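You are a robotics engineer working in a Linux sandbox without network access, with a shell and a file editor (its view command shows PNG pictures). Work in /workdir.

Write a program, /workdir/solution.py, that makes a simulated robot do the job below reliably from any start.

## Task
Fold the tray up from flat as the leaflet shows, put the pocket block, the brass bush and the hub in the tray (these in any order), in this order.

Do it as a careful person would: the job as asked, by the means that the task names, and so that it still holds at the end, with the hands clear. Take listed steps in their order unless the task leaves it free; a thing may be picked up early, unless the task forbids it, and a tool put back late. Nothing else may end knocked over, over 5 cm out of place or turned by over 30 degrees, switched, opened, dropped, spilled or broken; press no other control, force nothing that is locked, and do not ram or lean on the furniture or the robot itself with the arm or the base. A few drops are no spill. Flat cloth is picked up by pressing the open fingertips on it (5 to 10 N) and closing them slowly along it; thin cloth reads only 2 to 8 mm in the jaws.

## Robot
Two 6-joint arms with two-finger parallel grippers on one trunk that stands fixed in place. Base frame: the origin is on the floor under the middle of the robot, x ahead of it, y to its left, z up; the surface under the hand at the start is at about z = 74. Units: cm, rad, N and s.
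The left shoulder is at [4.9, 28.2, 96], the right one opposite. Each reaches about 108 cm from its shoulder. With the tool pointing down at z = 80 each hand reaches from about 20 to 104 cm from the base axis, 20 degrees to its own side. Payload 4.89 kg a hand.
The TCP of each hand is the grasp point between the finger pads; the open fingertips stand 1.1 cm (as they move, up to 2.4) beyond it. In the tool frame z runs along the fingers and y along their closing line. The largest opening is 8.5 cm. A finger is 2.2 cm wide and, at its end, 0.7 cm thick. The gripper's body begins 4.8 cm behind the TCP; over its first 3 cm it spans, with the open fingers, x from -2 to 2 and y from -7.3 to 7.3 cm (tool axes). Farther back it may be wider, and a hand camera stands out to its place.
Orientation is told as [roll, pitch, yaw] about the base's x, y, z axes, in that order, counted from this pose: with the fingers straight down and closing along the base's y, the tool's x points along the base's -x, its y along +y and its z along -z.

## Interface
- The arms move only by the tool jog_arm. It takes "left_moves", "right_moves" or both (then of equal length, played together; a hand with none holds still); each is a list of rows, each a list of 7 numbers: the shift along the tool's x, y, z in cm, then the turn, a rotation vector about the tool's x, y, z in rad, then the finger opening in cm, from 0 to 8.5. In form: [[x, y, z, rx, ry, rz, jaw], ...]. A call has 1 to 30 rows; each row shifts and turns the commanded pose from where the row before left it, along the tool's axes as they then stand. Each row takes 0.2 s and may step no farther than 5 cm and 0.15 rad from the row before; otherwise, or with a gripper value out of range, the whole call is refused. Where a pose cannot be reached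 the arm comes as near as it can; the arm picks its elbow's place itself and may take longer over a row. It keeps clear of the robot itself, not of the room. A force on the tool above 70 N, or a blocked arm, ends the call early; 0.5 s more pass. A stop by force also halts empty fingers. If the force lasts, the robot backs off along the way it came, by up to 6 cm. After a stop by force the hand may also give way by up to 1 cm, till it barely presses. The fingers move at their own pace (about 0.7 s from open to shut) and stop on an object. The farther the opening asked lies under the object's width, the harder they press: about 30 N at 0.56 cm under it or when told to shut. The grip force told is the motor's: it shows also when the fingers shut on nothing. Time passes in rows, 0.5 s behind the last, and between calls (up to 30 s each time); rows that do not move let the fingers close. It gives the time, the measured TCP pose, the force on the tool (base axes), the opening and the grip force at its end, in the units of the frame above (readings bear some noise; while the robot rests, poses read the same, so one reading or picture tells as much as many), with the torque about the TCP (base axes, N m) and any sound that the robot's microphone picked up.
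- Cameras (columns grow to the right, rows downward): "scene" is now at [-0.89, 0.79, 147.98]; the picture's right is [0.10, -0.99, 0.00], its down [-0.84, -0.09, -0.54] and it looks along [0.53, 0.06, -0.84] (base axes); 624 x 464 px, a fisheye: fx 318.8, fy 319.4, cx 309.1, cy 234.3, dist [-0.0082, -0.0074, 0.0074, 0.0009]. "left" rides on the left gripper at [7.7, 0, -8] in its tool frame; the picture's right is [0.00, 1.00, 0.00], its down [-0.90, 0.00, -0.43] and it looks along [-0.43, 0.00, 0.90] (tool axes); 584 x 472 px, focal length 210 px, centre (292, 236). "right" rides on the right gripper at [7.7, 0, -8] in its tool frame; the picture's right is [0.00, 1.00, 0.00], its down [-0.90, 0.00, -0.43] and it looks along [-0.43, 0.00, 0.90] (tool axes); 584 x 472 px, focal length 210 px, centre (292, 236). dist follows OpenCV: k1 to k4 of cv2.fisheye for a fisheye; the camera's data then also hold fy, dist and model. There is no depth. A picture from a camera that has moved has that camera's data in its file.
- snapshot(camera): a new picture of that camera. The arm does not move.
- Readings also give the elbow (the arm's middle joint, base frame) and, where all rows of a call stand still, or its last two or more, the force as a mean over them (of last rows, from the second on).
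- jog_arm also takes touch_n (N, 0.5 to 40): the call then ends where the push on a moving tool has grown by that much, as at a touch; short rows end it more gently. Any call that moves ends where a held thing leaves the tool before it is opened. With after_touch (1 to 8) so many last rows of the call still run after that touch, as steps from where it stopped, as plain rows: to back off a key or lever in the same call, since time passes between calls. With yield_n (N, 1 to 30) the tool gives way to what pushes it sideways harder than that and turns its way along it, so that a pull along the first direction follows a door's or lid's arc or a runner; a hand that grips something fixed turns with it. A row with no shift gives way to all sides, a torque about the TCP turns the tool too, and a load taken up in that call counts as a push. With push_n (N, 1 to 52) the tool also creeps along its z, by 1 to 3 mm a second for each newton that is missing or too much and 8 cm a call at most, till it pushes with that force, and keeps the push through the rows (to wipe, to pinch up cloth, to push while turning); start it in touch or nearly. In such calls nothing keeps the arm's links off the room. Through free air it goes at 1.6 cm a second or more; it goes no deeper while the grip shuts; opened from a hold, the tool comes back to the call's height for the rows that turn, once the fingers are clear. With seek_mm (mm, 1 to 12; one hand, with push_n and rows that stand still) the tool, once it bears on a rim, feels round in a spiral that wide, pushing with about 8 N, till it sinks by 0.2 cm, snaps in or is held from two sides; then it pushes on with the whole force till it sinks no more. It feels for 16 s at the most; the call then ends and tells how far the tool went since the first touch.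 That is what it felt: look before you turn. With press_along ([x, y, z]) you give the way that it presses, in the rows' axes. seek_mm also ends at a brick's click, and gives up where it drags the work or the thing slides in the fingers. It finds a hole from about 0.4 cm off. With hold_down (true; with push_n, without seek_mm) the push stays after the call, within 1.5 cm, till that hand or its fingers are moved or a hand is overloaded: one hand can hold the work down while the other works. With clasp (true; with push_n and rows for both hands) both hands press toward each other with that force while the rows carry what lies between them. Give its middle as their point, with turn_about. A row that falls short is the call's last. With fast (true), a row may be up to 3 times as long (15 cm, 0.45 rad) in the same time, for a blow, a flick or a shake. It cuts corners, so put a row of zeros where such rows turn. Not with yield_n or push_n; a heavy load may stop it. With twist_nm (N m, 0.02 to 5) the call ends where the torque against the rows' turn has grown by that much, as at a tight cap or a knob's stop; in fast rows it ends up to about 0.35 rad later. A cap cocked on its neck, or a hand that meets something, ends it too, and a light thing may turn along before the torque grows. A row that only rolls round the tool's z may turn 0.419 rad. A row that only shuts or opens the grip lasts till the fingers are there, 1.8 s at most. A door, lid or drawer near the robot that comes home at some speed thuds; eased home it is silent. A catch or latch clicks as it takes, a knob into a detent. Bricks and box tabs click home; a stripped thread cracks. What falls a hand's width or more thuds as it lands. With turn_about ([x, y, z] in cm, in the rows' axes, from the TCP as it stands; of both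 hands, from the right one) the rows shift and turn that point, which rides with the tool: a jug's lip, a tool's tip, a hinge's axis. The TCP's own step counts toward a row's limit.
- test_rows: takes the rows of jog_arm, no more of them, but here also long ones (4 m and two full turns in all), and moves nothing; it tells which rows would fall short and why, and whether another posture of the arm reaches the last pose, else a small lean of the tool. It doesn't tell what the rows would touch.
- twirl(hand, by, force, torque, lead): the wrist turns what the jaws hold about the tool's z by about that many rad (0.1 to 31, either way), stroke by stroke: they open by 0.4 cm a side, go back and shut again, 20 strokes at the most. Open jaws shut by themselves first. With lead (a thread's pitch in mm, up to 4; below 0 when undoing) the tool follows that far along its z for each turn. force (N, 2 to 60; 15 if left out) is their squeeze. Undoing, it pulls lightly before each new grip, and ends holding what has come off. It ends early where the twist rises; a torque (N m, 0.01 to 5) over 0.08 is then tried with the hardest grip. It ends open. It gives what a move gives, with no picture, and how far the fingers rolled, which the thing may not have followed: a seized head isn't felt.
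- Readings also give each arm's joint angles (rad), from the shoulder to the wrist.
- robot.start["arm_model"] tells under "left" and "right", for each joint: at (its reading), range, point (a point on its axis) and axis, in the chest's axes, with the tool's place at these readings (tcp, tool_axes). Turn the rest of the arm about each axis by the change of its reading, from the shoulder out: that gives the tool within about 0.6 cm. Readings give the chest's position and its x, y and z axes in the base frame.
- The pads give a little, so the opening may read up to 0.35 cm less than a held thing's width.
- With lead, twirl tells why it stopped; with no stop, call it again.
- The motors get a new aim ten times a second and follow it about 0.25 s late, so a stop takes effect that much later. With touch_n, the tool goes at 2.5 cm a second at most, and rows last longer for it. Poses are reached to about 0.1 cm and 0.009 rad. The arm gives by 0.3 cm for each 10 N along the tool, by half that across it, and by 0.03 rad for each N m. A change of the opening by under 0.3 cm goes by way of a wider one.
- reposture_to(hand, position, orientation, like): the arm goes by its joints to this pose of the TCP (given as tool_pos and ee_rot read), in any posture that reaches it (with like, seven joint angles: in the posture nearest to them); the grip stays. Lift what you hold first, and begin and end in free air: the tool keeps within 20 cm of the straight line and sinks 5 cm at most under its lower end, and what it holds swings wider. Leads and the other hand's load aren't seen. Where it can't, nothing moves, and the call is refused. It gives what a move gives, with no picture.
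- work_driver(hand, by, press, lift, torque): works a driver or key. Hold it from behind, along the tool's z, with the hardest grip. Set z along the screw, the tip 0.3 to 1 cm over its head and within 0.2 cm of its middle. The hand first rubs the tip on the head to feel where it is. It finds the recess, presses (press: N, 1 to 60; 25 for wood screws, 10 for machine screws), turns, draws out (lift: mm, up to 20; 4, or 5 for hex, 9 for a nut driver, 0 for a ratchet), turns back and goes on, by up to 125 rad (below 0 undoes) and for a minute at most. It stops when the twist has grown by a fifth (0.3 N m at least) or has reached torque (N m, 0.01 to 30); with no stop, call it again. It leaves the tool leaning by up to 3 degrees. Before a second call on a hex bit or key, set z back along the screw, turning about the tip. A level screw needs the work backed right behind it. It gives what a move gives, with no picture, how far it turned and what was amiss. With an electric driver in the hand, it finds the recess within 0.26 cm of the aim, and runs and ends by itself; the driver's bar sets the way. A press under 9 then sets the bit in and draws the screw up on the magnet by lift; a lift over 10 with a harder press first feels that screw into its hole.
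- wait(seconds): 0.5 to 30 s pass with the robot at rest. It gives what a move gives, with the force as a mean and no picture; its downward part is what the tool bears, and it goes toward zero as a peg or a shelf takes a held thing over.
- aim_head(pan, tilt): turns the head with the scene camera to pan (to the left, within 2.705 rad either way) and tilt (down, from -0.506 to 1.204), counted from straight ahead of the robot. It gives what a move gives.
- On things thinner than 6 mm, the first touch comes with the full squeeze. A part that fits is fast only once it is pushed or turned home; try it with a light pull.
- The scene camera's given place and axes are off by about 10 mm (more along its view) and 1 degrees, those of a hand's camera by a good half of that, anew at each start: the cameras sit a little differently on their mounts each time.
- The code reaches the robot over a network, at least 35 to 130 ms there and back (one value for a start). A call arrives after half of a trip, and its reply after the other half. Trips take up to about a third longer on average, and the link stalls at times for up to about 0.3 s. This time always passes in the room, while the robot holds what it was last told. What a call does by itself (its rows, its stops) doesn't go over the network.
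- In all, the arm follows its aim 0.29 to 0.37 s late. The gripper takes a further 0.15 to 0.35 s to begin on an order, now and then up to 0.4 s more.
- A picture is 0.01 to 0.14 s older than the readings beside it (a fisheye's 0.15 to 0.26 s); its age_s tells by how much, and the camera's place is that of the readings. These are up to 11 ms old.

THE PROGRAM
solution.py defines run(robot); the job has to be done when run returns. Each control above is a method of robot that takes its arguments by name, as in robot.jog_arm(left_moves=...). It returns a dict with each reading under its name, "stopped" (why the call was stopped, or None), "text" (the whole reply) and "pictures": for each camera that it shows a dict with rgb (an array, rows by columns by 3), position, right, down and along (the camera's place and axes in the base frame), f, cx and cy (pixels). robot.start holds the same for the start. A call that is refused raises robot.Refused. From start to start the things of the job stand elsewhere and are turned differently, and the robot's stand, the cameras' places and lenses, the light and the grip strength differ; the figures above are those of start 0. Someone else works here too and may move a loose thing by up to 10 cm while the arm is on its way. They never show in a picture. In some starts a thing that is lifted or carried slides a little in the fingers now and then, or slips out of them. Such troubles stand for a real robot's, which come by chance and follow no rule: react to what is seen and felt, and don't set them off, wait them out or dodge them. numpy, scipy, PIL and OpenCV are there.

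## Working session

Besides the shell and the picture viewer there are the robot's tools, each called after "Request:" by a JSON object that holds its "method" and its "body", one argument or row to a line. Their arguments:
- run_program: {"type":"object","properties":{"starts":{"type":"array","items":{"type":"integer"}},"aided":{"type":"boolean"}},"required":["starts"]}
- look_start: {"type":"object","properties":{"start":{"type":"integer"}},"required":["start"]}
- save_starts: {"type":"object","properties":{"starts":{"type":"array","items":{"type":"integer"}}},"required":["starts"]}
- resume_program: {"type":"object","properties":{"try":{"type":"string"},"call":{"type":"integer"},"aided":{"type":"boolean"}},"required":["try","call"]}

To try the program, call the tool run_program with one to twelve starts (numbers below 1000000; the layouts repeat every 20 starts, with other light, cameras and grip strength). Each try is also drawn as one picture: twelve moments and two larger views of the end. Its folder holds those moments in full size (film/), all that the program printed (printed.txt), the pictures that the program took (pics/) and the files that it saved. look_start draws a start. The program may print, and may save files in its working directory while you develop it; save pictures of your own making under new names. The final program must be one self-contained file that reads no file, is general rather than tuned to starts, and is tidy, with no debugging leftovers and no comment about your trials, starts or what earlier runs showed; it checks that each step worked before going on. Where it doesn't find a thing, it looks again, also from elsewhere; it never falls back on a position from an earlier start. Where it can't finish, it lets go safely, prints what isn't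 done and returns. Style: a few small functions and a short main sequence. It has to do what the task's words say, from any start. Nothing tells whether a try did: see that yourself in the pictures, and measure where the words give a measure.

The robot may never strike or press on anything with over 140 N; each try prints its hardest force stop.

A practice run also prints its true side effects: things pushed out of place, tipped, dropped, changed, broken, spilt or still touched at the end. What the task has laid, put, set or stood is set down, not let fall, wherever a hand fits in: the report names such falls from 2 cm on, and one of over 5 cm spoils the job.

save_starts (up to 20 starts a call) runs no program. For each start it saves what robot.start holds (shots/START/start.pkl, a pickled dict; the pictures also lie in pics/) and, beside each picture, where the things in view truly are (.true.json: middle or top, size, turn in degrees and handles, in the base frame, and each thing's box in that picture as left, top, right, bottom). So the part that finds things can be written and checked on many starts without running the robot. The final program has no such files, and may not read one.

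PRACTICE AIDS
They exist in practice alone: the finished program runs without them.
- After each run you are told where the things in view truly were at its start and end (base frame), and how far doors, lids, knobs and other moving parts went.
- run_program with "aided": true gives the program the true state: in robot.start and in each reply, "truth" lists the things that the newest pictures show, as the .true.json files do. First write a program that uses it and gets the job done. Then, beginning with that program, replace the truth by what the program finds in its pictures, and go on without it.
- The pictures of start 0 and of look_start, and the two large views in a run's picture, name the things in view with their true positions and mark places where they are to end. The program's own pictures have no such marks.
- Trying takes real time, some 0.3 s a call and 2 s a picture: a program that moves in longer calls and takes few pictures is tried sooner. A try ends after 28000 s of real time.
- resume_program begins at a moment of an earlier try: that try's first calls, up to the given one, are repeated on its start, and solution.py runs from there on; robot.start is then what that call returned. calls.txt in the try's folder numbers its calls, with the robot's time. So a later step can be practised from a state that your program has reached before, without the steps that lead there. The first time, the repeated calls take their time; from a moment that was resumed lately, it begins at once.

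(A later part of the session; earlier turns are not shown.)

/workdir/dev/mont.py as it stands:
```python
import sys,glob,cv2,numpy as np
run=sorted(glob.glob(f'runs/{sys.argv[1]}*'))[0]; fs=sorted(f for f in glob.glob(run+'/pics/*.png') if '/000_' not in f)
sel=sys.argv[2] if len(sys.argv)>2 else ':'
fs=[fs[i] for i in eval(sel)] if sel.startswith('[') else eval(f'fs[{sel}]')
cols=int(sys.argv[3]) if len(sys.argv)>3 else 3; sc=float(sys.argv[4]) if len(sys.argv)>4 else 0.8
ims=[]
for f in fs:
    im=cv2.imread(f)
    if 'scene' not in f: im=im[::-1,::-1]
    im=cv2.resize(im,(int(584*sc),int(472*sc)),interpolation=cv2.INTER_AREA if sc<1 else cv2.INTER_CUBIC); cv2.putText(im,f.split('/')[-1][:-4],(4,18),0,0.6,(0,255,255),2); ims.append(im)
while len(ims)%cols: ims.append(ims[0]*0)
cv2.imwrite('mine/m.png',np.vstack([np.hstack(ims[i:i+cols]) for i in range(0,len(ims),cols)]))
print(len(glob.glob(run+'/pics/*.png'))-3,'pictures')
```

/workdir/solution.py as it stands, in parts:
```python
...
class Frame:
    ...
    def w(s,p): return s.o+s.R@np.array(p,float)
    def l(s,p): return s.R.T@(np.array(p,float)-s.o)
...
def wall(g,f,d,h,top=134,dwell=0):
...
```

View /workdir/mine/m.png

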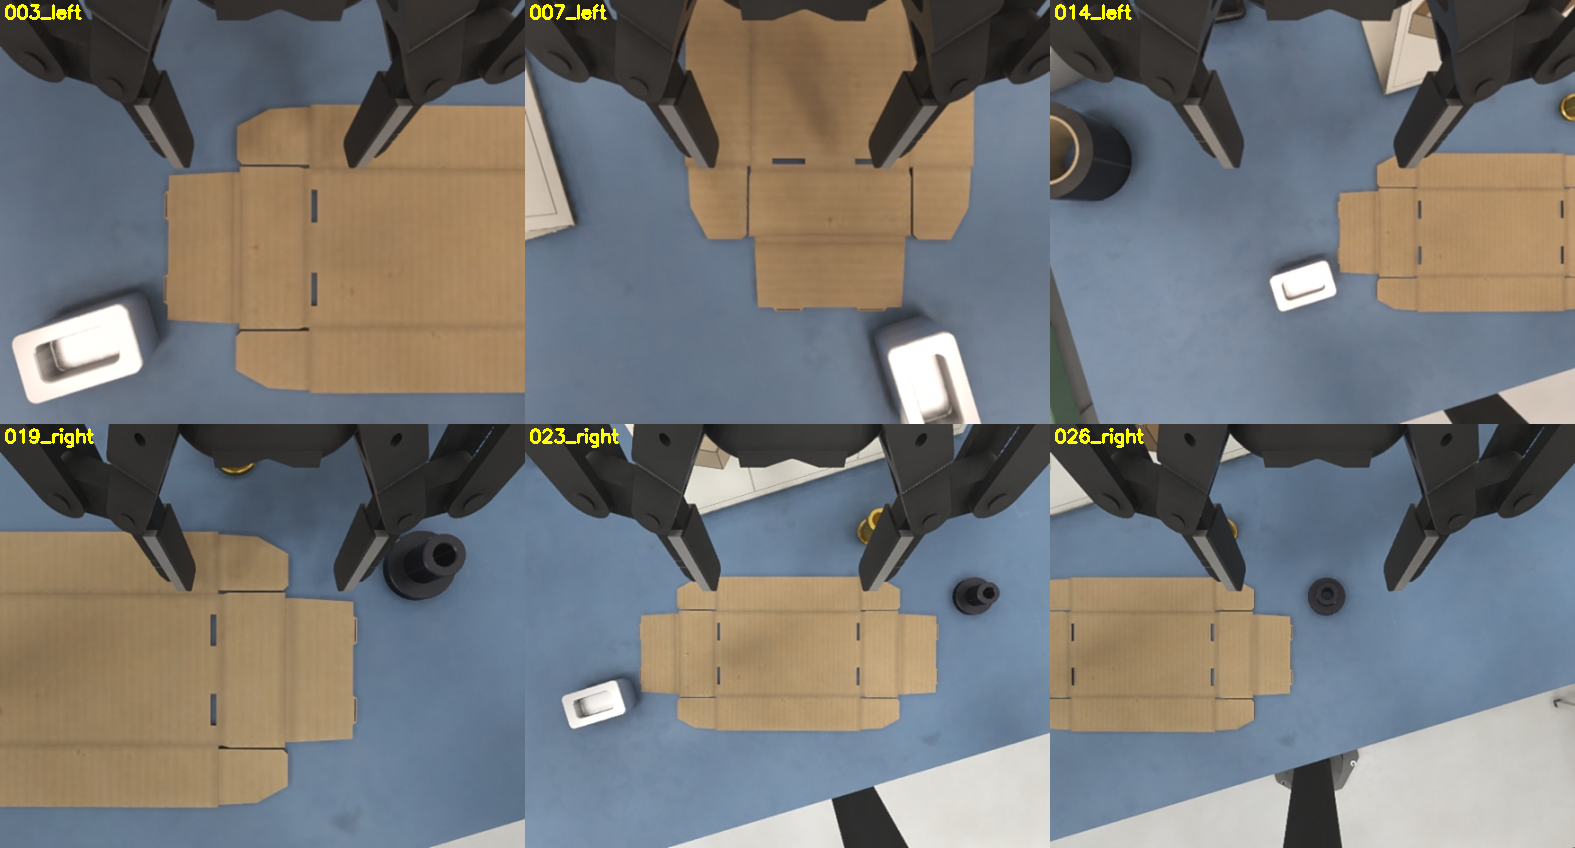

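```bash
mkdir -p /workdir/src; cd /workdir/src
cat > a_base.py <<'EOF'
"""Fold a one-piece card tray up from flat, then put a block, a bush and a hub in it.

Lengths are in cm and angles in degrees. The tray's frame lies on the table under the middle
of its floor: X points away from the robot, Y along the tray to the left, Z up.
"""
import cv2
import numpy as np
from scipy.optimize import least_squares
from scipy.spatial.transform import Rotation

HANDS = ("left", "right")
SIDE = {"left": 1, "right": -1}
OTHER = {"left": "right", "right": "left"}
DOWN = np.diag([-1.0, 1.0, -1.0])
UP = np.array([0.0, 0.0, 1.0])
LEVEL = np.eye(3)
HALF_FINGER = 1.1
CLEAR = 15.0  # fingertip height for looking and for travel


class Trouble(Exception):
    """A step did not go as it should."""


def sind(angle):
    return np.sin(np.radians(angle))


def cosd(angle):
    return np.cos(np.radians(angle))


def rot(axis, angle):
    return Rotation.from_euler(axis, angle, degrees=True).as_matrix()


def finger_reach(jaw):
    """How far the fingertips stand beyond the TCP at this opening."""
    return np.interp(jaw, [0, 2.07, 4, 5.46, 7.06, 8.5], [2.38, 2.40, 2.25, 2.01, 1.61, 1.08])


def between(*keys, n=5):
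    """n even steps from each key to the next."""
    keys = np.array(keys, float)
    return [a + (b - a) * i / n for a, b in zip(keys, keys[1:]) for i in range(1, n + 1)]


# ---------------------------------------------------------------- the arms

class Arms:
    """Drives the hands through poses (position, rotation, opening) given in the base frame."""

    def __init__(self, robot):
        self.robot = robot
        self.reply = robot.start
        self.aim = {hand: (*self.pose(hand), min(self.width(hand), 8.5)) for hand in HANDS}
        self.heard = []

    def pose(self, hand):
        turn = Rotation.from_euler("xyz", self.reply[hand + "_ee_rot"]).as_matrix()
        return np.array(self.reply[hand + "_tool_pos"], float), turn @ DOWN

    def force(self, hand):
        return np.array(self.reply[hand + "_ft_force"], float)

    def width(self, hand):
        return max(self.reply[hand + "_width"], 0.0)

    def fingertip(self, hand):
        position, turn = self.pose(hand)
        return position + turn[:, 2] * finger_reach(self.width(hand))

    def shifted(self, hand, shift, jaw=None):
        position, turn, opening = self.aim[hand]
        return position + shift, turn, opening if jaw is None else jaw

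    def plan(self, paths, step, rows):
        """Cut the hands' paths into equally many short steps."""
        track = {hand: [self.aim[hand]] for hand in paths}
        for k in range(max(map(len, paths.values()))):
            legs = {}
            for hand, path in paths.items():
                start, goal = track[hand][-1], path[min(k, len(path) - 1)]
                legs[hand] = (start, goal[0] - start[0],
                              Rotation.from_matrix(start[1].T @ goal[1]).as_rotvec(), goal[2])
            n = int(np.ceil(max(max(np.linalg.norm(shift) / step, np.linalg.norm(turn) / 0.14, rows)
                                for _, shift, turn, _ in legs.values())))
            for hand, (start, shift, turn, jaw) in legs.items():
                track[hand] += [(start[0] + shift * i / n,
                                 start[1] @ Rotation.from_rotvec(turn * i / n).as_matrix(), jaw)
                                for i in range(1, n + 1)]
        return {hand: poses[1:] for hand, poses in track.items()}

    def jog(self, track, **options):
        """One call through these short steps; returns why it stopped early, if it did."""
        moves = {}
        for hand, poses in track.items():
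            moves[hand + "_moves"] = [
                [*map(float, a[1].T @ (b[0] - a[0])),
                 *map(float, Rotation.from_matrix(a[1].T @ b[1]).as_rotvec()), float(b[2])]
                for a, b in zip([self.aim[hand]] + poses, poses)]
        self.reply = self.robot.jog_arm(**moves, **options)
        self.heard += [line for line in self.reply["text"].splitlines() if line.startswith("heard")]
        for hand, poses in track.items():
            self.aim[hand] = (*self.pose(hand), poses[-1][2]) if self.reply["stopped"] else poses[-1]
        return self.reply["stopped"]

    def move(self, paths, step=4.0, rows=1, carrying=False):
        """Follow a pose or a list of poses with each hand named."""
        paths = {hand: path if isinstance(path, list) else [path] for hand, path in paths.items()}
        track = self.plan(paths, step, rows)
        while any(track.values()):
            part = {hand: poses[:30] for hand, poses in track.items()}
            track = {hand: poses[30:] for hand, poses in track.items()}
            stopped = self.jog(part)
            if not stopped:
                continue
            if carrying or "left the tool" not in stopped:
                raise Trouble(stopped)
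            # The card sliding out between the fingers ends a call too: carry on from there.
            row = min(int(stopped.split("row")[1].split()[0]), len(next(iter(part.values())))) - 1
            track = self.plan({hand: part[hand][row:] + track[hand] for hand in part}, step, 1)

    def travel(self, paths, carrying=False):
        """Move through free air, then take out what error the last pose was reached with."""
        paths = {hand: path if isinstance(path, list) else [path] for hand, path in paths.items()}
        self.move({hand: path + path[-1:] for hand, path in paths.items()}, carrying=carrying)
        for hand, path in paths.items():
            position, turn = self.pose(hand)
            if np.linalg.norm(position - path[-1][0]) > 1.0:
                self.aim[hand] = (position, turn, path[-1][2])
                raise Trouble(f"the {hand} hand did not get where it was sent")
            self.aim[hand] = (position, *path[-1][1:])

    def touch(self, hand, shift, force):
        """Creep along until something pushes back; tells whether something did."""
        track = self.plan({hand: [self.shifted(hand, shift)]}, 0.2, 1)
        return self.jog(track, touch_n=force)

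    def lean_on(self, hand, wanted):
        """Adjust a hand that is in contact until it feels the wanted force."""
        for _ in range(2):
            error = np.clip((self.force(hand) - wanted) / [40, 40, 24], -1, 1)
            self.move({hand: [self.shifted(hand, error)] * 4})


class Frame:
    """A place and a heading on the table."""

    def __init__(self, origin, yaw):
        self.origin, self.yaw = np.array(origin, float), yaw

    @property
    def axes(self):
        return rot("z", self.yaw)

    def world(self, point):
        return self.origin + np.asarray(point, float) @ self.axes.T

    def local(self, point):
        return (np.asarray(point, float) - self.origin) @ self.axes

    def tip(self, point, turn=LEVEL, jaw=0.0, spot=(0, 0)):
        """The pose that puts a spot (tool x, y) of the fingertips' end at a point."""
        turn = self.axes @ turn @ DOWN
        return self.world(point) - turn @ [*spot, finger_reach(jaw)], turn, jaw

EOF
cat > c_fold.py <<'EOF'

# ---------------------------------------------------------------- folding

def crosswise(hand):
    """The tool turned to close across the tray, its camera toward the hand's own end."""
    return rot("z", -90 * SIDE[hand])


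def post(tray, hand, jaw=0.0):
    """Where a hand waits and looks down on its half of the tray."""
    return tray.tip([3, 12 * SIDE[hand], CLEAR], jaw=jaw)


def withdraw(arms, tray, hand):
    """Lift a hand straight out of the work and take it to its post."""
    rise = max(CLEAR - 3 - tray.local(arms.fingertip(hand))[2], 0)
    arms.move({hand: [arms.shifted(hand, UP * min(rise, 2.5)), arms.shifted(hand, UP * rise)]}, rows=2)
    arms.travel({hand: post(tray, hand)})


def hold_floor(arms, tray, hand, spot, brace=(0, 0), load=30):
    """Pin the floor to the table with shut fingers that lean out of the other hand's way."""
    lean, edge = rot("x", -28 * SIDE[hand]), (0, 0.5 * SIDE[hand])
    arms.travel({hand: [tray.tip([*spot, z], lean, 0, edge) for z in (10, 1.5)]})
    arms.move({hand: tray.tip([*spot, -0.5], lean, 0, edge)}, rows=5)
    arms.lean_on(hand, tray.axes @ [-brace[0], -brace[1], load])
    show(arms, tray, hand, "hold", edge)


def hold_ears(arms, tray, hand):
    """Press lightly on the two folded ears at the hand's end, which stands both walls upright."""
    def at(jaw, z):
        return tray.tip([0, 11 * SIDE[hand], z], crosswise(hand), jaw)
    arms.travel({hand: [at(8.5, 11), at(8.5, 6.2)]})
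    arms.move({hand: [at(8.5, 5.2), at(7.8, 4.95), at(7.1, 4.7), at(6.4, 4.45), at(5.8, 4.35)]}, rows=3)
    show(arms, tray, hand, "ears0")
    arms.move({hand: at(6.5, 4.5)}, rows=4)
    show(arms, tray, hand, "ears1")


def prise(arms, hand, at, outward, length, push, angle):
    """Lift a flat panel by friction on its edge; it stays up far enough for a fingertip.

    at(u, z) is the pose with the finger's face u outside the hinge and its tip at height z.
    """
    arms.travel({hand: [at(length + 0.9, z) for z in (11, 1.0)]})
    arms.move({hand: at(length + 0.8, -0.12)}, rows=3)
    u = length - push / 35
    arms.move({hand: [at(length + 0.1, -0.12), at(u, -0.12)]}, rows=3)
    n0 = arms.force(hand) @ outward
    u += np.clip((arms.force(hand) @ outward - push) / 28, -0.4, 0.4)
    arms.move({hand: at(u, -0.12)}, rows=2)
    n1 = arms.force(hand) @ outward
    arms.move({hand: [at(u * cosd(a), (u + 0.15) * sind(a)) for a in np.linspace(0, angle, 6)[1:]]})
    F = arms.force(hand); print(f"prise {n0:.1f} {n1:.1f} u {u-length:.2f} rad {F@outward*cosd(angle)+F[2]*sind(angle):.1f}")
    back = [at(length * cosd(a) + 0.5, length * sind(a)) for a in (angle - 8, angle - 20)]
    arms.move({hand: back + [at(length + 0.5, 1.5), at(length + 0.45, 0.65)]})


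def fold_wall(arms, tray, hand, d):
    """Fold the front (d = -1) or back (d = 1) wall far past upright, as it springs back."""
    def at(u, z, y=0):
        return tray.tip([d * (6.17 + u), y * SIDE[hand], z], spot=(HALF_FINGER * d, 0))

    def behind(angle, y):
        return at(3.9 * cosd(angle), 3.9 * sind(angle), y)

    if tray.angle["wall", d] < 12:
        prise(arms, hand, at, d * tray.axes[:, 0], 5.05, 15, 50)
    else:
        arms.travel({hand: [at(5.7, 11), at(5.7, 0.8)]})
    arms.move({hand: [at(5.05 * cosd(a) + 0.15 * sind(a) - 0.25, 5.05 * sind(a) - 1.1)
                      for a in range(20, 86, 5)]})
    arms.move({hand: [behind(a, np.interp(a, [90, 115], [0, 6])) for a in np.linspace(90, 134, 12)]})
    arms.robot.wait(seconds=10)
    arms.move({hand: [behind(a, 6) for a in range(134, 59, -10)] + [at(2.5, 9, 6)]})


def fold_ears(arms, tray, hand):
    """Sweep the two ears at the hand's end into the tray, again well past square."""
    s = SIDE[hand]

    def behind(d, angle, z=1.5):
        along = np.array([-d * sind(angle), s * cosd(angle)])
        ahead = np.array([-d * cosd(angle), -s * sind(angle)])
        finger = 0.15 + np.abs(ahead) @ [HALF_FINGER, 0.65]
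        return tray.tip([*([6.6 * d, 10.5 * s] + 4 * along - finger * ahead), z])

    for d in (-1, 1):
        if tray.angle["ear", d, s] < 55:
            arms.travel({hand: [tray.tip([10 * d, 14.3 * s, z]) for z in (8, 1.5)]})
            arms.move({hand: [behind(d, a) for a in np.linspace(-10, 150, 24)]}, step=0.9)
            arms.move({hand: [behind(d, a) for a in np.linspace(150, 55, 10)] + [behind(d, 55, 8)]})


def on_flap(outer, top, inner, r, off=0.15):
    """The point (outward from the floor's end, up) at r along the end flap's inner wall.

    outer and top are the angles of the first two hinges, inner is the inner wall's own slope,
    and off is the distance from its middle toward the side that fingers push on.
    """
    return np.array([5.1 * cosd(outer) + 0.65 * cosd(outer + top) + r * cosd(inner) + off * sind(inner),
                     5.1 * sind(outer) + 0.65 * sind(outer + top) + r * sind(inner) - off * cosd(inner) + 0.15])


def stand_flap(arms, tray, hand):
    """Raise the end flap against the ears; let go, it stays about half way up."""
    s = SIDE[hand]

    def at(u, z):
        return tray.tip([0, s * (16.6 + u), z], crosswise(hand), spot=(-HALF_FINGER, 0))

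    def under(outer, top, inner):
        u, z = (on_flap(outer, top, inner, 4.8) - [0.15, 1.2] if inner < 90
                else on_flap(outer, top, inner, 3.6, 0.05))
        return at(u - 5.75, z)

    if tray.angle["inner", s] < 12:
        prise(arms, hand, at, s * tray.axes[:, 1], 4.9, 13, 58)
    else:
        arms.travel({hand: [at(5.7, 11), at(5.7, 0.8)]})
    keys = [(0, 0, 24), (8, 5, 52), (45, 5, 90), (90, 8, 133)]
    arms.move({hand: [under(*key) for key in between(*keys)]}, rows=2)
    show(arms, tray, hand, "stood", (-1.1, 0))
    arms.move({hand: [under(*key) for key in between(keys[3], keys[2])] + [at(0, 8)]})


def crease_flap(arms, tray, hand):
    """Roll the flap over the ears, pressing close to its top strip so that this hinge gives."""
    s = SIDE[hand]

    def at(point, lean=0):
        turn = rot("x", -s * lean) @ crosswise(hand)
        return tray.tip([0, s * (10.85 + point[0]), point[1]], turn, spot=(-HALF_FINGER, 0))

    def on(outer, top, inner, lean=0, push=0):
        return at(on_flap(outer, top, inner, 1.2, 0.15 - push), lean)

    keys = [(40, 3, 65, 30, 0), (65, 5, 93, 15, 0), (90, 8, 124, 0, 0.1),
            (90, 25, 150, 0, 0.35), (90, 50, 180, 0, 0.4)]
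    arms.travel({hand: [at([7.5, 13]), at([8, 10], 15), at([6.5, 6.5], 30)]})
    arms.move({hand: [on(*key) for key in [keys[0]] + between(*keys)]})
    for top, depth, lean in ((70, 0.5, 0), (90, 0.7, 0), (100, 0.7, -10)):
        arms.move({hand: at(on_flap(90, top, 180 - lean, 1.2) - [0, depth], lean)}, rows=4)
        show(arms, tray, hand, f"crease{top}", (-1.1, 0))
    peek(arms, "pressed")
    arms.robot.wait(seconds=3)
    arms.move({hand: [on(89, 90, 200), on(80, 65, 175), on(60, 50, 145), at([3, 9])]}, rows=2)


def tuck_flap(arms, tray, hand):
    """Hook the inner wall down with one finger, then pinch it home against the outer wall."""
    s = SIDE[hand]

    def at(u, z, jaw):
        return tray.tip([0, s * (10.85 + u), z], jaw=jaw, spot=(0, -s * jaw / 2))

    keys = [(40, 50, 115), (55, 55, 140), (85, 80, 200)]
    arms.travel({hand: at(2, 11, 6.5)})
    peek(arms, "creased")
    arms.move({hand: [at(*on_flap(*key, 3.4), 6.5) for key in [keys[0]] + between(*keys)]})
    u, z = on_flap(90, 80, 203, 3.4)
    arms.move({hand: [at(u, z, jaw) for jaw in (5.8, 5.0, 0.2 - u)]}, rows=2)
    for u, z in ((-3.45, 3.5), (-2.95, 2.8), (-2.9, 1.7), (-2.9, 0.6),
                 (-2.3, 0.6), (-1.7, 0.65), (-1.2, 0.7), (-0.7, 0.7)):
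        arms.move({hand: at(u, z, 0.15 - u)}, rows=3)
        show(arms, tray, hand, f"tuck{u}", (0, -s * arms.width(hand) / 2))
    arms.move({hand: arms.shifted(hand, 0, 0.0)}, rows=4)
    show(arms, tray, hand, "shut"); peek(arms, "shut")
    home = 0.6 < arms.width(hand) < 1.3
    arms.move({hand: [arms.shifted(hand, 0, 1.3), arms.shifted(hand, 0, 4.0),
                      arms.shifted(hand, 8 * UP, 4.0)]}, rows=4)
    return home


def seat_flap(arms, tray, hand):
    """Press the end wall's top until its tabs click into the slots; tells whether they did."""
    def at(z):
        return tray.tip([0, 10.3 * SIDE[hand], z], crosswise(hand))
    arms.travel({hand: [at(9), at(6.2)]})
    arms.move({hand: [at(z) for z in (5.2, 4.9, 4.6, 4.3, 4.0)]}, rows=3)
    show(arms, tray, hand, "seat"); print(arms.heard); arms.heard.clear()
    arms.move({hand: at(9)}, rows=3)

EOF
cat > z_aid.py <<'EOF'

import pickle
SHORT={'front wall':('wall',-1),'back wall':('wall',1),'left front ear':('ear',-1,1),'left back ear':('ear',1,1),'right front ear':('ear',-1,-1),'right back ear':('ear',1,-1),'left outer wall':('outer',1),'left wall top':('top',1),'left inner wall':('inner',1),'right outer wall':('outer',-1),'right wall top':('top',-1),'right inner wall':('inner',-1)}
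TRUE={}; LOG=[]
def things(r):
    tr=r.get('truth',[]); return {t['name']:t for t in (tr if isinstance(tr,list) else tr['things'])}
def abbr(k): return ''.join(w[0] for w in k.split())
def tell(tag,T):
    t=T.get('tray',{})
    print('##',tag,*t.get('centre',[])[:2],t.get('yaw'),' '.join(f"{abbr(k)}={T['tray '+k]['now']:.0f}" for k in SHORT if 'tray '+k in T and abs(T['tray '+k]['now'])>0.9))
def snap(arms,cam,tag):
    r=arms.robot.snapshot(camera=cam); T=things(r); TRUE.update(T)
    LOG.append(dict(tag=tag,cam=cam,pic=r['pictures'][cam],truth=T,pose={h:arms.pose(h) for h in HANDS},width={h:arms.width(h) for h in HANDS}))
    return T
def peek(arms,tag):
    if PEEK: tell(tag,things(arms.robot.snapshot(camera='scene')))
def show(arms,f,h,tag,off=(0,0)):
    p,R=arms.pose(h); pc,Rc,j=arms.aim[h]; o=np.array([off[0],off[1],finger_reach(arms.width(h))])
    fm=lambda v,d: ' '.join(f'{x:.{d}f}' for x in v)
    print(tag,h[0],'cmd',fm(f.local(pc+Rc@o),2),'| tip',fm(f.local(p+R@o),2),'| F',fm(arms.force(h)@f.axes,0),'| w',arms.width(h))
_jog=Arms.jog
def jog(self,track,**o):
    before={h:self.force(h)[2] for h in HANDS}
    s=_jog(self,track,**o)
    if s and not o: print('STOP',s,before,{h:self.force(h)[2] for h in HANDS})
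    L=[l for l in self.reply['text'].split('\n') if not l.startswith(('left_','right_','time','chest','head','heard','stopped'))]
    if L: print('NOTE',self.reply['time'],L)
    return s
Arms.jog=jog
def true_tray(tray):
    t=TRUE['tray']; tray.origin[:2]=t['centre'][:2]; tray.yaw=(t['yaw']+180)%180-90
    for k,v in SHORT.items():
        if 'tray '+k in TRUE: tray.angle[v]=TRUE['tray '+k]['now']
EOF
cat > t1.py <<'EOF'
PEEK=False
def look(arms,tray,hand,tag):
    tell(tag,snap(arms,hand,tag)); true_tray(tray)
def run(robot):
    np.set_printoptions(suppress=True,precision=2)
    try: main(robot)
    except Trouble as e: print('TROUBLE',e)
    finally: pickle.dump(LOG,open('log.pkl','wb'))
def main(robot):
    arms=Arms(robot); TRUE.update(things(robot.start))
    robot.aim_head(pan=0.0,tilt=0.9); snap(arms,'scene','scene')
    tray=Frame([0,0,74],0); tray.angle={v:0 for v in SHORT.values()}; true_tray(tray)
    arms.travel({h:post(tray,h) for h in HANDS})
    for h in HANDS: look(arms,tray,h,'v1')
    arms.travel({h:tray.tip([0,12*SIDE[h],CLEAR],crosswise(h)) for h in HANDS})
    for h in HANDS: look(arms,tray,h,'v2')
    arms.travel({h:tray.tip([4,14*SIDE[h],8],rot('z',20*SIDE[h])) for h in HANDS})
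    for h in HANDS: look(arms,tray,h,'v3')
    arms.travel({h:post(tray,h) for h in HANDS})
    for d in (-1,1):
        h='left' if d*tray.yaw>0 or (tray.yaw==0 and d<0) else 'right'; k=OTHER[h]
        hold_floor(arms,tray,k,(-3*d,SIDE[k]),(6*d,0)); look(arms,tray,h,'held')
        fold_wall(arms,tray,h,d); withdraw(arms,tray,h); look(arms,tray,h,'wall'); withdraw(arms,tray,k)
    for h in HANDS:
        k=OTHER[h]
        hold_floor(arms,tray,k,(0,2.5*SIDE[k]),load=20); look(arms,tray,h,'held')
        fold_ears(arms,tray,h); withdraw(arms,tray,h); look(arms,tray,h,'ears'); withdraw(arms,tray,k)
    for h in HANDS:
        k=OTHER[h]
        hold_floor(arms,tray,k,(0,2.5*SIDE[k]),(0,4*SIDE[h])); look(arms,tray,h,'held')
        stand_flap(arms,tray,h); withdraw(arms,tray,h); look(arms,tray,h,'stood')
        if h=='left':
            withdraw(arms,tray,k); hold_ears(arms,tray,k); look(arms,tray,h,'steady')
        crease_flap(arms,tray,h); withdraw(arms,tray,h); look(arms,tray,h,'creased')
        print('home',tuck_flap(arms,tray,h)); withdraw(arms,tray,h); look(arms,tray,h,'tucked')
        seat_flap(arms,tray,h); withdraw(arms,tray,h); withdraw(arms,tray,k); look(arms,tray,h,'seated')
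    snap(arms,'scene','end')
EOF
cat a_base.py c_fold.py z_aid.py t1.py > ../solution.py; python -c "import sys; sys.path.insert(0,'..'); import solution"
```

```text
(no output)
```

Request:
{"method": "run_program", "body": {
  "starts": [0],
  "aided": true
}}

```text
start 0: the program ran to its end; ended at 422 s after 194 calls; force stops 0; side effects: none; picture: runs/026_start0/film.png
truly, at the start (base frame, cm): tray middle [62.6, 6.7, 74.1], turned -107.0 degrees; pocket block middle [63.9, 34.2, 75.1], turned -90.0 degrees; tray inside top [63.0, 6.6, 74.3], turned -107.0 degrees; brass bush middle [76.1, -9.9, 75.6], turned 118.0 degrees; hub middle [62.8, -21.3, 75.3], turned 105.0 degrees; tray left front ear middle [58.3, 21.9, 74.1], turned to 0.0 degrees (shut 90.0, open 0.0); tray left wall top middle [67.4, 22.3, 74.1], turned to 0.0 degrees (shut 90.0, open 0.0); tray left inner wall middle [68.2, 25.0, 74.1], turned to 0.0 degrees (shut 90.0, open 0.0); tray left outer wall middle [66.5, 19.5, 74.1], turned to 0.0 degrees (shut 90.0, open 0.0); tray right inner wall middle [57.0, -11.6, 74.1], turned to 0.0 degrees (shut 90.0, open 0.0); tray right back ear middle [66.9, -8.4, 74.1], turned to 0.0 degrees (shut 90.0, open 0.0); tray right wall top middle [57.8, -8.8, 74.1], turned to 0.0 degrees (shut 90.0, open 0.0); tray left back ear middle [74.7, 16.8, 74.1], turned to 0.0 degrees (shut 90.0, open 0.0); tray right outer wall middle [58.7, -6.1, 74.1], turned to 0.0 degrees (shut 90.0, open 0.0); tray front wall middle [54.3, 9.3, 74.1], turned to 0.0 degrees (shut 90.0, open 0.0); tray back wall middle [70.9, 4.2, 74.1], turned to 0.0 degrees (shut 90.0, open 0.0)
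truly, at the end (base frame, cm): tray middle [62.9, 3.0, 74.1], turned -103.0 degrees; pocket block middle [63.9, 34.2, 75.1], turned -90.0 degrees; tray inside top [63.3, 3.0, 74.3], turned -103.0 degrees; brass bush middle [76.1, -9.9, 75.6], turned 118.0 degrees; hub middle [62.8, -21.3, 75.3], turned 105.0 degrees; tray right inner wall middle [60.0, -9.8, 80.1], turned to 71.6 degrees (shut 90.0, open 0.0); tray right wall top middle [59.6, -11.3, 78.0], turned to 16.3 degrees (shut 90.0, open 0.0); tray right back ear middle [64.4, -8.8, 77.1], turned to 75.3 degrees (shut 90.0, open 0.0); tray left inner wall middle [66.8, 19.9, 78.5], turned to 44.5 degrees (shut 90.0, open 0.0); tray right outer wall middle [60.1, -9.3, 75.9], turned to 43.9 degrees (shut 90.0, open 0.0); tray left back ear middle [69.7, 13.4, 77.0], turned to 64.5 degrees (shut 90.0, open 0.0); tray right front ear middle [56.4, -6.9, 77.1], turned to 76.2 degrees (shut 90.0, open 0.0); tray left wall top middle [66.5, 18.6, 76.1], turned to 0.3 degrees (shut 90.0, open 0.0); tray left front ear middle [61.4, 15.4, 77.0], turned to 64.6 degrees (shut 90.0, open 0.0); tray left outer wall middle [65.9, 15.9, 75.1], turned to 21.0 degrees (shut 90.0, open 0.0); tray back wall middle [69.5, 1.5, 76.7], turned to 77.6 degrees (shut 90.0, open 0.0)
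truly, parts that move: tray left front ear turns from 90 (shut) to 0 (open) degrees: 0 at the start, -1.1 to 149.6 on the way, 64.6 at the end; tray left wall top turns from 90 (shut) to 0 (open) degrees: 0 at the start, 0 to 11.7 on the way, 0.3 at the end; tray left inner wall turns from 90 (shut) to 0 (open) degrees: 0 at the start, 0 to 47.5 on the way, 44.5 at the end; tray left outer wall turns from 90 (shut) to 0 (open) degrees: 0 at the start, -0.2 to 83.2 on the way, 21 at the end; tray right inner wall turns from 90 (shut) to 0 (open) degrees: 0 at the start, 0 to 121.3 on the way, 71.6 at the end; tray right back ear turns from 90 (shut) to 0 (open) degrees: 0 at the start, 0 to 149 on the way, 75.3 at the end; tray right wall top turns from 90 (shut) to 0 (open) degrees: 0 at the start, 0 to 58.1 on the way, 16.3 at the end; tray left back ear turns from 90 (shut) to 0 (open) degrees: 0 at the start, 0 to 150.8 on the way, 64.5 at the end
ut the tool's z of: [2.269, -3.665]"]
tuck-2.9 r cmd -0.00 -7.90 0.61 | tip -0.00 -7.89 0.94 | F 1 -2 6 | w 3.16
NOTE 384.5 ["right joints allow a turn about the tool's z of: [2.269, -3.665]"]
tuck-2.3 r cmd 0.00 -8.50 0.61 | tip -0.05 -8.53 0.80 | F -1 -1 0 | w 2.56
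STOP stopped in row 3 (right hand): the held thing left the tool; the commanded pose is now the measured one {'left': np.float64(0.4), 'right': np.float64(0.0)} {'left': np.float64(0.1), 'right': np.float64(-0.2)}
NOTE 386.7 ["right joints allow a turn about the tool's z of: [2.269, -3.665]"]
NOTE 388.3 ["right joints allow a turn about the tool's z of: [2.269, -3.665]"]
tuck-1.7 r cmd 0.00 -9.21 0.65 | tip -0.05 -9.27 0.70 | F -0 -2 0 | w 1.74
NOTE 390.6 ["right joints allow a turn about the tool's z of: [2.269, -3.665]"]
tuck-1.2 r cmd -0.00 -9.66 0.70 | tip 0.03 -9.64 0.73 | F -1 -0 -0 | w 1.33
NOTE 393.4 ["right joints allow a turn about the tool's z of: [2.269, -3.665]"]
tuck-0.7 r cmd -0.00 -9.40 0.71 | tip 0.01 -9.38 0.71 | F -0 0 0 | w 2.35
NOTE 395.4 ["right joints allow a turn about the tool's z of: [2.269, -3.665]"]
shut r cmd -0.00 -10.58 0.70 | tip 0.01 -10.60 0.68 | F -0 -0 1 | w 0.93
NOTE 400.8 ["right joints allow a turn about the tool's z of: [2.269, -3.665]"]
home True
NOTE 402.3 ["right joints allow a turn about the tool's z of: [2.269, -3.665]"]
STOP stopped in row 3 (right hand): the held thing left the tool; the commanded pose is now the measured one {'left': np.float64(55.5), 'right': np.float64(-23.0)} {'left': np.float64(1.5), 'right': np.float64(0.9)}
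NOTE 403.8 ["right joints allow a turn about the tool's z of: [2.269, -3.665]"]
NOTE 404.7 ["right joints allow a turn about the tool's z of: [2.269, -3.665]"]
## tucked 62.9 3.1 -103.0 fw=78 bw=78 lfe=65 lbe=64 rfe=76 rbe=75 low=21 liw=44 rwt=14 riw=72
NOTE 408.3 ["right joints allow a turn about the tool's z of: [4.014, -1.92]"]
NOTE 412.1 ["right joints allow a turn about the tool's z of: [4.014, -1.92]"]
seat r cmd 0.00 -10.30 4.00 | tip 0.04 -10.35 4.02 | F -0 0 0 | w 0.04
[]
NOTE 413.5 ["right joints allow a turn about the tool's z of: [4.014, -1.92]"]
NOTE 415.0 ["right joints allow a turn about the tool's z of: [4.014, -1.92]"]
NOTE 418.4 ["right joints allow a turn about the tool's z of: [2.443, -3.491]"]
NOTE 420.1 ["left joints allow a turn about the tool's z of: [2.793, -3.142]"]
NOTE 421.9 ["left joints allow a turn about the tool's z of: [2.967, -2.967]"]
TROUBLE the left hand did not get where it was sent
```

```bash
cd /workdir; grep -v "joints allow a turn about the tool's z of: \[[-0-9., ]*\]\"\]$" runs/026_start0/printed.txt | cut -c1-260; grep NOTE runs/026_start0/printed.txt | sed 's/"[a-z]* joints allow[^"]*"//g' | grep -v '\[\]$' | grep -v '\[, \]$' | head
```

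```text
## v1 62.6 6.7 -107.0 
## v1 62.6 6.7 -107.0 
## v2 62.6 6.7 -107.0 
## v2 62.6 6.7 -107.0 
## v3 62.6 6.7 -107.0 
## v3 62.6 6.7 -107.0 
hold r cmd 2.65 -1.16 -1.37 | tip 2.98 -1.05 0.09 | F 5 1 26 | w 0.0
## held 62.6 6.7 -107.0 
prise 15.0 14.8 u -0.43 rad 17.5
## wall 62.6 6.7 -107.0 fw=80 lfe=-1 rfe=-1
hold l cmd -3.05 0.96 -1.18 | tip -2.92 0.94 0.08 | F -6 -0 30 | w 0.0
## held 62.5 6.7 -107.0 fw=80 lfe=-1 rfe=-1
prise 12.7 13.3 u -0.51 rad 10.5
## wall 62.5 6.7 -108.0 fw=80 bw=78 lfe=-1 rfe=-1
hold r cmd -0.02 -2.47 -0.98 | tip 0.06 -2.46 0.10 | F -2 -2 21 | w 0.0
## held 62.5 6.8 -108.0 fw=80 bw=78 lfe=-1 rfe=-1
## ears 62.5 6.8 -107.0 fw=77 bw=75 lfe=77 lbe=78 rfe=-1
hold l cmd -0.05 2.44 -0.70 | tip 0.11 2.50 0.11 | F -1 -1 21 | w 0.0
## held 62.4 6.7 -108.0 fw=77 bw=75 lfe=77 lbe=78 rfe=-1
## ears 62.4 6.7 -108.0 fw=77 bw=76 lfe=77 lbe=78 rfe=78 rbe=77
hold r cmd -0.07 -2.51 -1.25 | tip 0.14 -2.54 0.10 | F -0 -2 28 | w 0.0
## held 62.4 6.8 -108.0 fw=77 bw=76 lfe=77 lbe=78 rfe=78 rbe=77
prise 9.0 14.5 u -0.51 rad 13.7
stood l cmd 0.00 8.34 8.56 | tip 0.03 8.40 8.64 | F -0 1 2 | w 0.0
## stood 62.4 6.8 -108.0 fw=76 bw=75 lfe=77 lbe=78 rfe=78 rbe=76 low=39 lwt=1 liw=22
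ears0 r cmd -0.00 -11.00 4.33 | tip 0.07 -10.87 4.73 | F -1 -1 8 | w 5.72
ears1 r cmd -0.00 -11.00 4.49 | tip 0.05 -10.87 4.92 | F 0 0 7 | w 6.45
## steady 62.4 6.8 -108.0 fw=88 bw=88 lfe=81 lbe=80 rfe=78 rbe=78 lwt=1 liw=22
crease70 l cmd 0.00 9.04 5.12 | tip 0.02 8.84 5.10 | F 1 0 0 | w 0.0
crease90 l cmd -0.00 9.00 4.70 | tip -0.02 8.84 4.59 | F 0 0 -0 | w 0.0
crease100 l cmd -0.00 9.00 4.38 | tip 0.08 8.83 4.28 | F 1 0 0 | w 0.0
## creased 62.4 6.7 -108.0 fw=89 bw=88 lfe=78 lbe=78 rfe=79 rbe=79 liw=46
tuck-3.45 l cmd -0.00 7.39 3.50 | tip -0.22 7.48 3.82 | F 2 -0 2 | w 3.61
tuck-2.95 l cmd 0.00 7.88 2.80 | tip -0.20 8.17 3.43 | F 1 4 10 | w 3.15
tuck-2.9 l cmd -0.00 7.89 1.71 | tip -0.09 8.03 2.67 | F -1 -1 21 | w 3.16
tuck-2.9 l cmd 0.00 7.88 0.61 | tip -0.07 8.01 2.57 | F -4 -2 41 | w 3.2
tuck-2.3 l cmd 0.00 8.52 0.61 | tip -0.08 8.71 2.57 | F -5 0 41 | w 2.52
tuck-1.7 l cmd 0.00 9.10 0.65 | tip -0.03 9.28 2.57 | F -6 0 42 | w 1.96
tuck-1.2 l cmd 0.00 9.61 0.70 | tip -0.06 9.78 2.63 | F -5 1 41 | w 1.44
tuck-0.7 l cmd 0.00 10.12 0.70 | tip -0.02 10.39 2.62 | F -4 4 38 | w 0.92
shut l cmd 0.00 10.58 0.71 | tip -0.22 10.65 0.91 | F -1 0 -1 | w 0.0
home False
## tucked 62.5 6.7 -108.0 fw=92 bw=92 lfe=58 lbe=62 rfe=78 rbe=78 low=1 liw=45
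seat l cmd 0.00 10.30 4.00 | tip 0.06 10.27 3.99 | F -1 -0 0 | w 0.01
[]
## seated 62.5 6.7 -108.0 bw=79 lfe=60 lbe=62 rfe=77 rbe=77 low=11 liw=45
hold l cmd -0.31 2.36 -1.20 | tip 0.08 2.63 0.09 | F 1 2 29 | w 0.01
## held 62.6 6.7 -108.0 fw=80 bw=79 lfe=60 lbe=62 rfe=77 rbe=77 low=12 liw=45
prise 12.9 13.3 u -0.38 rad 7.9
stood r cmd -0.00 -8.34 8.56 | tip 0.01 -8.20 8.66 | F -0 -1 1 | w 0.02
## stood 62.6 6.7 -108.0 fw=77 bw=76 lfe=60 lbe=62 rfe=78 rbe=77 low=12 liw=45 rwt=2 riw=22
crease70 r cmd -0.00 -9.04 5.12 | tip 0.05 -8.90 5.74 | F -5 -3 18 | w 0.02
crease90 r cmd -0.00 -9.00 4.70 | tip 0.06 -8.86 5.72 | F -7 -5 26 | w 0.02
crease100 r cmd -0.00 -9.00 4.38 | tip 0.08 -8.87 5.61 | F -3 -7 31 | w 0.02
## creased 62.6 6.7 -108.0 fw=76 bw=76 lfe=60 lbe=62 rfe=78 rbe=77 low=12 liw=45 rwt=29 riw=22
STOP stopped in row 3 (right hand): the held thing left the tool; the commanded pose is now the measured one {'left': np.float64(27.9), 'right': np.float64(3.9)} {'left': np.float64(4.2), 'right': np.float64(2.0)}
tuck-3.45 r cmd 0.00 -7.32 3.51 | tip 0.00 -7.30 3.57 | F 1 -1 4 | w 3.76
STOP stopped in row 3 (right hand): the held thing left the tool; the commanded pose is now the measured one {'left': np.float64(5.0), 'right': np.float64(3.6)} {'left': np.float64(2.5), 'right': np.float64(0.5)}
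tuck-2.95 r cmd -0.00 -7.80 2.82 | tip -0.01 -7.79 2.96 | F -0 -1 2 | w 3.3
STOP stopped in row 3 (right hand): the held thing left the tool; the commanded pose is now the measured one {'left': np.float64(1.5), 'right': np.float64(2.4)} {'left': np.float64(2.4), 'right': np.float64(-0.4)}
tuck-2.9 r cmd -0.00 -7.92 1.70 | tip 0.10 -7.87 2.21 | F 2 -0 7 | w 3.11
tuck-2.9 r cmd -0.00 -7.90 0.61 | tip -0.00 -7.89 0.94 | F 1 -2 6 | w 3.16
tuck-2.3 r cmd 0.00 -8.50 0.61 | tip -0.05 -8.53 0.80 | F -1 -1 0 | w 2.56
STOP stopped in row 3 (right hand): the held thing left the tool; the commanded pose is now the measured one {'left': np.float64(0.4), 'right': np.float64(0.0)} {'left': np.float64(0.1), 'right': np.float64(-0.2)}
tuck-1.7 r cmd 0.00 -9.21 0.65 | tip -0.05 -9.27 0.70 | F -0 -2 0 | w 1.74
tuck-1.2 r cmd -0.00 -9.66 0.70 | tip 0.03 -9.64 0.73 | F -1 -0 -0 | w 1.33
tuck-0.7 r cmd -0.00 -9.40 0.71 | tip 0.01 -9.38 0.71 | F -0 0 0 | w 2.35
shut r cmd -0.00 -10.58 0.70 | tip 0.01 -10.60 0.68 | F -0 -0 1 | w 0.93
home True
STOP stopped in row 3 (right hand): the held thing left the tool; the commanded pose is now the measured one {'left': np.float64(55.5), 'right': np.float64(-23.0)} {'left': np.float64(1.5), 'right': np.float64(0.9)}
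## tucked 62.9 3.1 -103.0 fw=78 bw=78 lfe=65 lbe=64 rfe=76 rbe=75 low=21 liw=44 rwt=14 riw=72
seat r cmd 0.00 -10.30 4.00 | tip 0.04 -10.35 4.02 | F -0 0 0 | w 0.04
[]
TROUBLE the left hand did not get where it was sent
```

```bash
cd /workdir; ls runs/026_start0/pics/*.png | sed 's/.*\///' | tr '\n' ' '; python dev/mont.py 026 "[14,15,16,17,18,19]" 3 0.8; grep -h -A3 "^stood" runs/02[1-4]*/printed.txt | cut -c1-200; grep -A30 "^steady" runs/024*/printed.txt | cut -c1-170 | head -40
```

```text
000_left.png 000_right.png 000_scene.png 002_scene.png 004_left.png 005_right.png 008_left.png 009_right.png 011_left.png 012_right.png 020_left.png 038_left.png 046_right.png 064_right.png 072_left.png 084_left.png 093_right.png 104_right.png 112_left.png 125_left.png 133_left.png 145_left.png 163_left.png 172_left.png 177_right.png 190_right.png 201_right.png 224_right.png 25 pictures
```

View /workdir/mine/m.png

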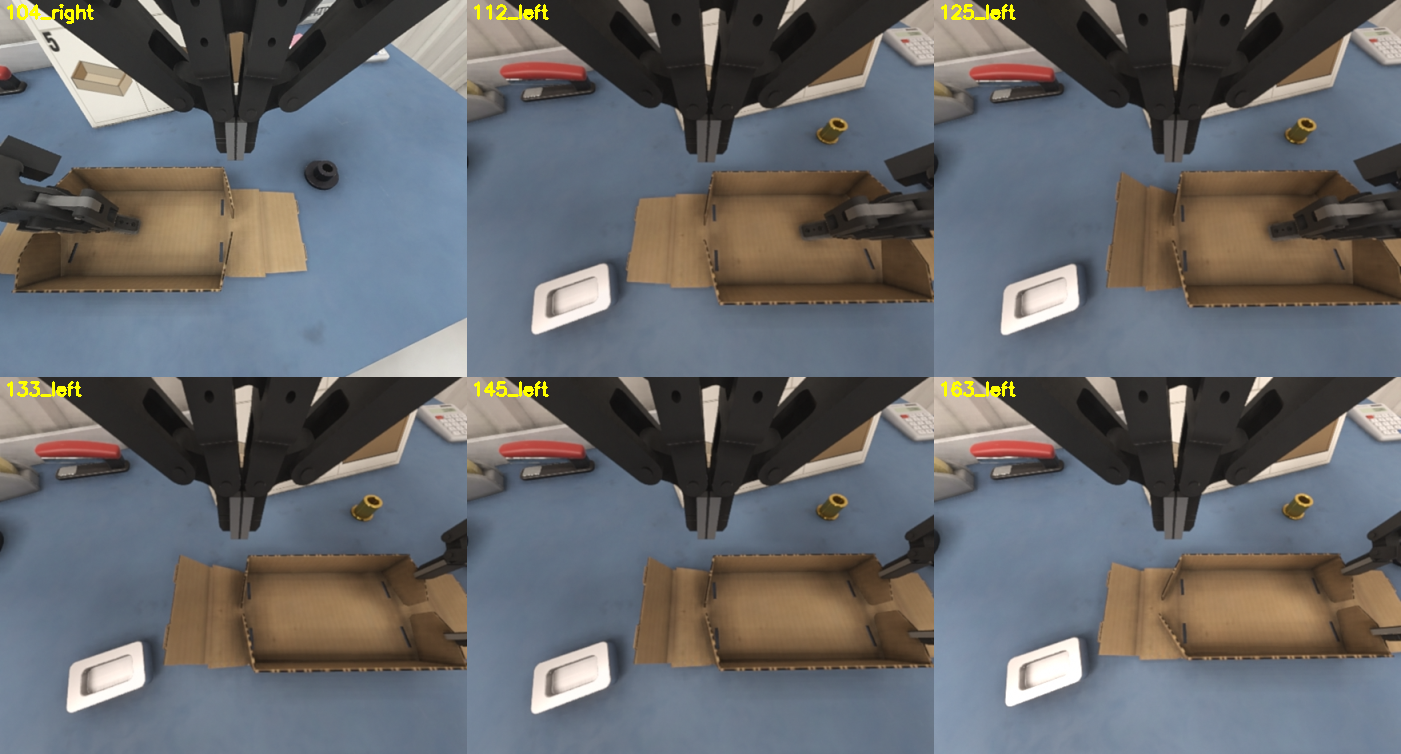

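```bash
cd /workdir; ls runs/01[0-9]*/printed.txt runs/00*/printed.txt 2>/dev/null | wc -l; grep -h "^## top\|^top\|^## rest" runs/0[01]*/printed.txt | cut -c1-150 | head -50; grep -h -i "stood\|steady" runs/02[1-4]*/printed.txt | cut -c1-170
```

```text
18
top l t 18.9 cmd [-2.23  6.    0.99] tip [-2.54  5.81  1.91] F [-15.8  -3.4  23. ] w 0.0 
## top tray [62.8, 6.7, 74.1] -107.0 0 F=154.4 B=0.0 lfe=-52.2 lbe=0.0 rfe=-52.2 rbe=0.0 lo=0.0 lt=-0.0 li=-0.0 ro=0.0 rt=-0.0
## rest tray [62.8, 6.7, 74.1] -107.0 0 F=80.9 B=0.0 lfe=-34.0 lbe=0.0 rfe=-34.0 rbe=0.0 lo=0.0 lt=-0.0 ro=0.0 rt=-0.0 ri=-0.0
top r t 45.2 cmd [ 2.23 -6.    0.99] tip [ 2.78 -6.01  2.24] F [ 8.5 -2.5 22.7] w 0.0 
## top tray [62.8, 6.7, 74.1] -107.0 0 F=80.9 B=150.9 lfe=-34.0 lbe=-40.1 rfe=-33.9 rbe=-40.1 lo=0.2 lt=-0.0 ro=0.1 rt=-0.0 ri=-0.0
## rest tray [62.8, 6.7, 74.1] -107.0 0 F=80.9 B=80.2 lfe=-34.0 lbe=-31.6 rfe=-33.9 rbe=-31.7 lo=0.2 lt=-0.0 li=-0.0 ro=0.1 rt=-0.0
top l t 18.6 cmd [-3.34  6.    2.83] tip [-3.44  5.86  2.82] F [-6.2 -3.4  4. ] w 0.0 
## top tray [62.9, 6.8, 74.1] -107.0 0 F=134.3
## rest tray [62.9, 6.8, 74.1] -107.0 0 F=68.9
top r t 43.9 cmd [ 3.34 -6.    2.83] tip [ 3.54 -5.97  3.04] F [5.  0.5 5.2] w 0.0 
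## top tray [62.8, 6.8, 74.1] -108.0 0 F=68.8 B=135.8 lbe=-2.8 rbe=-2.8
## rest tray [62.8, 6.8, 74.1] -108.0 0 F=68.8 B=80.8 lbe=-1.2 rbe=-1.2
top l t 26.9 cmd [-3.46  6.    2.81] tip [-3.65  5.89  2.94] F [-5.3 -2.   1.8] w 0.0 
## top tray [62.8, 6.7, 74.1] -107.0 0 F=131.9
## rest tray [62.8, 6.7, 74.1] -107.0 0 F=78.0
top r t 70.8 cmd [ 3.46 -6.    2.81] tip [ 3.39 -6.13  2.79] F [-0.7  0.4 -0.3] w 0.0 
## top tray [62.7, 6.7, 74.1] -107.0 0 F=77.9 B=30.7
## rest tray [62.7, 6.7, 74.1] -107.0 0 F=77.9 B=30.7
top l t 25.0 cmd [-3.46  6.    2.81] tip [-3.67  5.88  2.9 ] F [-4.2 -2.7  2.4] w 0.0 
## top tray [62.7, 6.7, 74.1] -107.0 0 F=133.8
## rest tray [62.7, 6.7, 74.1] -107.0 0 F=79.2
top r t 67.1 cmd [ 3.46 -6.    2.81] tip [ 3.62 -6.03  3.  ] F [3.6 2.  3. ] w 0.0 
## top tray [62.5, 6.7, 74.1] -108.0 0 F=79.1 B=132.9
## rest tray [62.5, 6.7, 74.1] -108.0 0 F=79.1 B=79.0
## rest 62.4 6.7 0 F=76.8 B=74.9 lfe=77.7 lbe=77.3 rfe=75.6 rbe=78.3 lo=47.2 lt=2.5 li=22.0
## rest 62.4 6.7 0 F=76.8 B=74.9 lfe=77.7 lbe=77.3 rfe=75.8 rbe=78.9 lo=47.3 lt=2.1 li=22.8
steady r t 234.9 cmd [ -0.   -11.     4.27] tip [  0.   -10.93   4.71] F [-0.7  0.7  4.1] w 5.47 
## steady 62.2 6.3 0 F=91.5 B=92.2 lfe=88.0 lbe=88.3 rfe=76.3 rbe=80.0 lo=44.8 li=22.5
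steady r t 237.4 cmd [ -0.  -11.    4.5] tip [  0.05 -10.95   5.05] F [1.2 0.1 6.4] w 6.7 
## steady 62.2 6.3 0 F=84.8 B=84.6 lfe=81.3 lbe=81.0 rfe=75.7 rbe=79.5 lo=44.7 lt=1.5 li=22.5
```

```bash
cd /workdir/src
python - <<'EOF'
import re
s=open('a_base.py').read()
old=s[s.index("        for hand, poses in track.items():\n            self.aim[hand] = (*self.pose(hand), poses[-1][2])"):s.index("    def travel(")]
new='''        for hand, poses in track.items():
            self.aim[hand] = poses[-1]
        if self.reply["stopped"]:
            self.aim = {hand: (*self.pose(hand), self.aim[hand][2]) for hand in HANDS}
        return self.reply["stopped"]

    def move(self, paths, step=4.0, rows=1, carrying=False):
        """Follow a pose or a list of poses with each hand named."""
        paths = {hand: path if isinstance(path, list) else [path] for hand, path in paths.items()}
        idle = {hand: [self.aim[hand]] for hand in HANDS if hand not in paths}
        track = self.plan(paths, step, rows)
        stops = 0
        while any(track.values()):
            stopped = self.jog({hand: poses[:30] for hand, poses in track.items()})
            if not stopped:
                track = {hand: poses[30:] for hand, poses in track.items()}
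                continue
            stops += 1
            if carrying or "left the tool" not in stopped or stops > 4:
                raise Trouble(stopped)
            # Card sliding out between the fingers ends a call too, and a hand that holds the
            # tray down loses its pressure by that: restore it and carry on from the same row.
            row = int(stopped.split("row")[1].split()[0])
            rest = {hand: poses[min(row, len(poses)) - 1:] for hand, poses in track.items()}
            track = self.plan({**idle, **rest}, step, 1)

'''
s=s.replace(old,new); open('a_base.py','w').write(s)
s=open('c_fold.py').read()
s=s.replace('''np.linspace(-10, 150, 24)]}, step=0.9)
''','''np.linspace(-10, 150, 24)]}, step=0.9)
            arms.robot.wait(seconds=10)
''').replace("tray.tip([0, 11 * SIDE[hand], z], crosswise","tray.tip([0, 10.7 * SIDE[hand], z], crosswise")
s=s.replace('''    show(arms, tray, hand, "stood", (-1.1, 0))
''','''    show(arms, tray, hand, "stood", (-1.1, 0)); peek(arms, "stand")
    arms.robot.wait(seconds=10)
''')
s=s.replace("at([7.5, 13]), at([8, 10], 15), at([6.5, 6.5], 30)","at([9.5, 13]), at([9.5, 7], 15), at([7.5, 6], 30)")
open('c_fold.py','w').write(s)
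s=open('z_aid.py').read()
s=s.replace("'heard','stopped'))]","'heard','stopped')) and 'joints allow' not in l]").replace("print('STOP',s,before,{h:self.force(h)[2] for h in HANDS})","print('STOP',s[:70])")
open('z_aid.py','w').write(s)
EOF
sed -i 's/^PEEK=False/PEEK=True/' t1.py
cat a_base.py c_fold.py z_aid.py t1.py > ../solution.py
```

```text
(no output)
```

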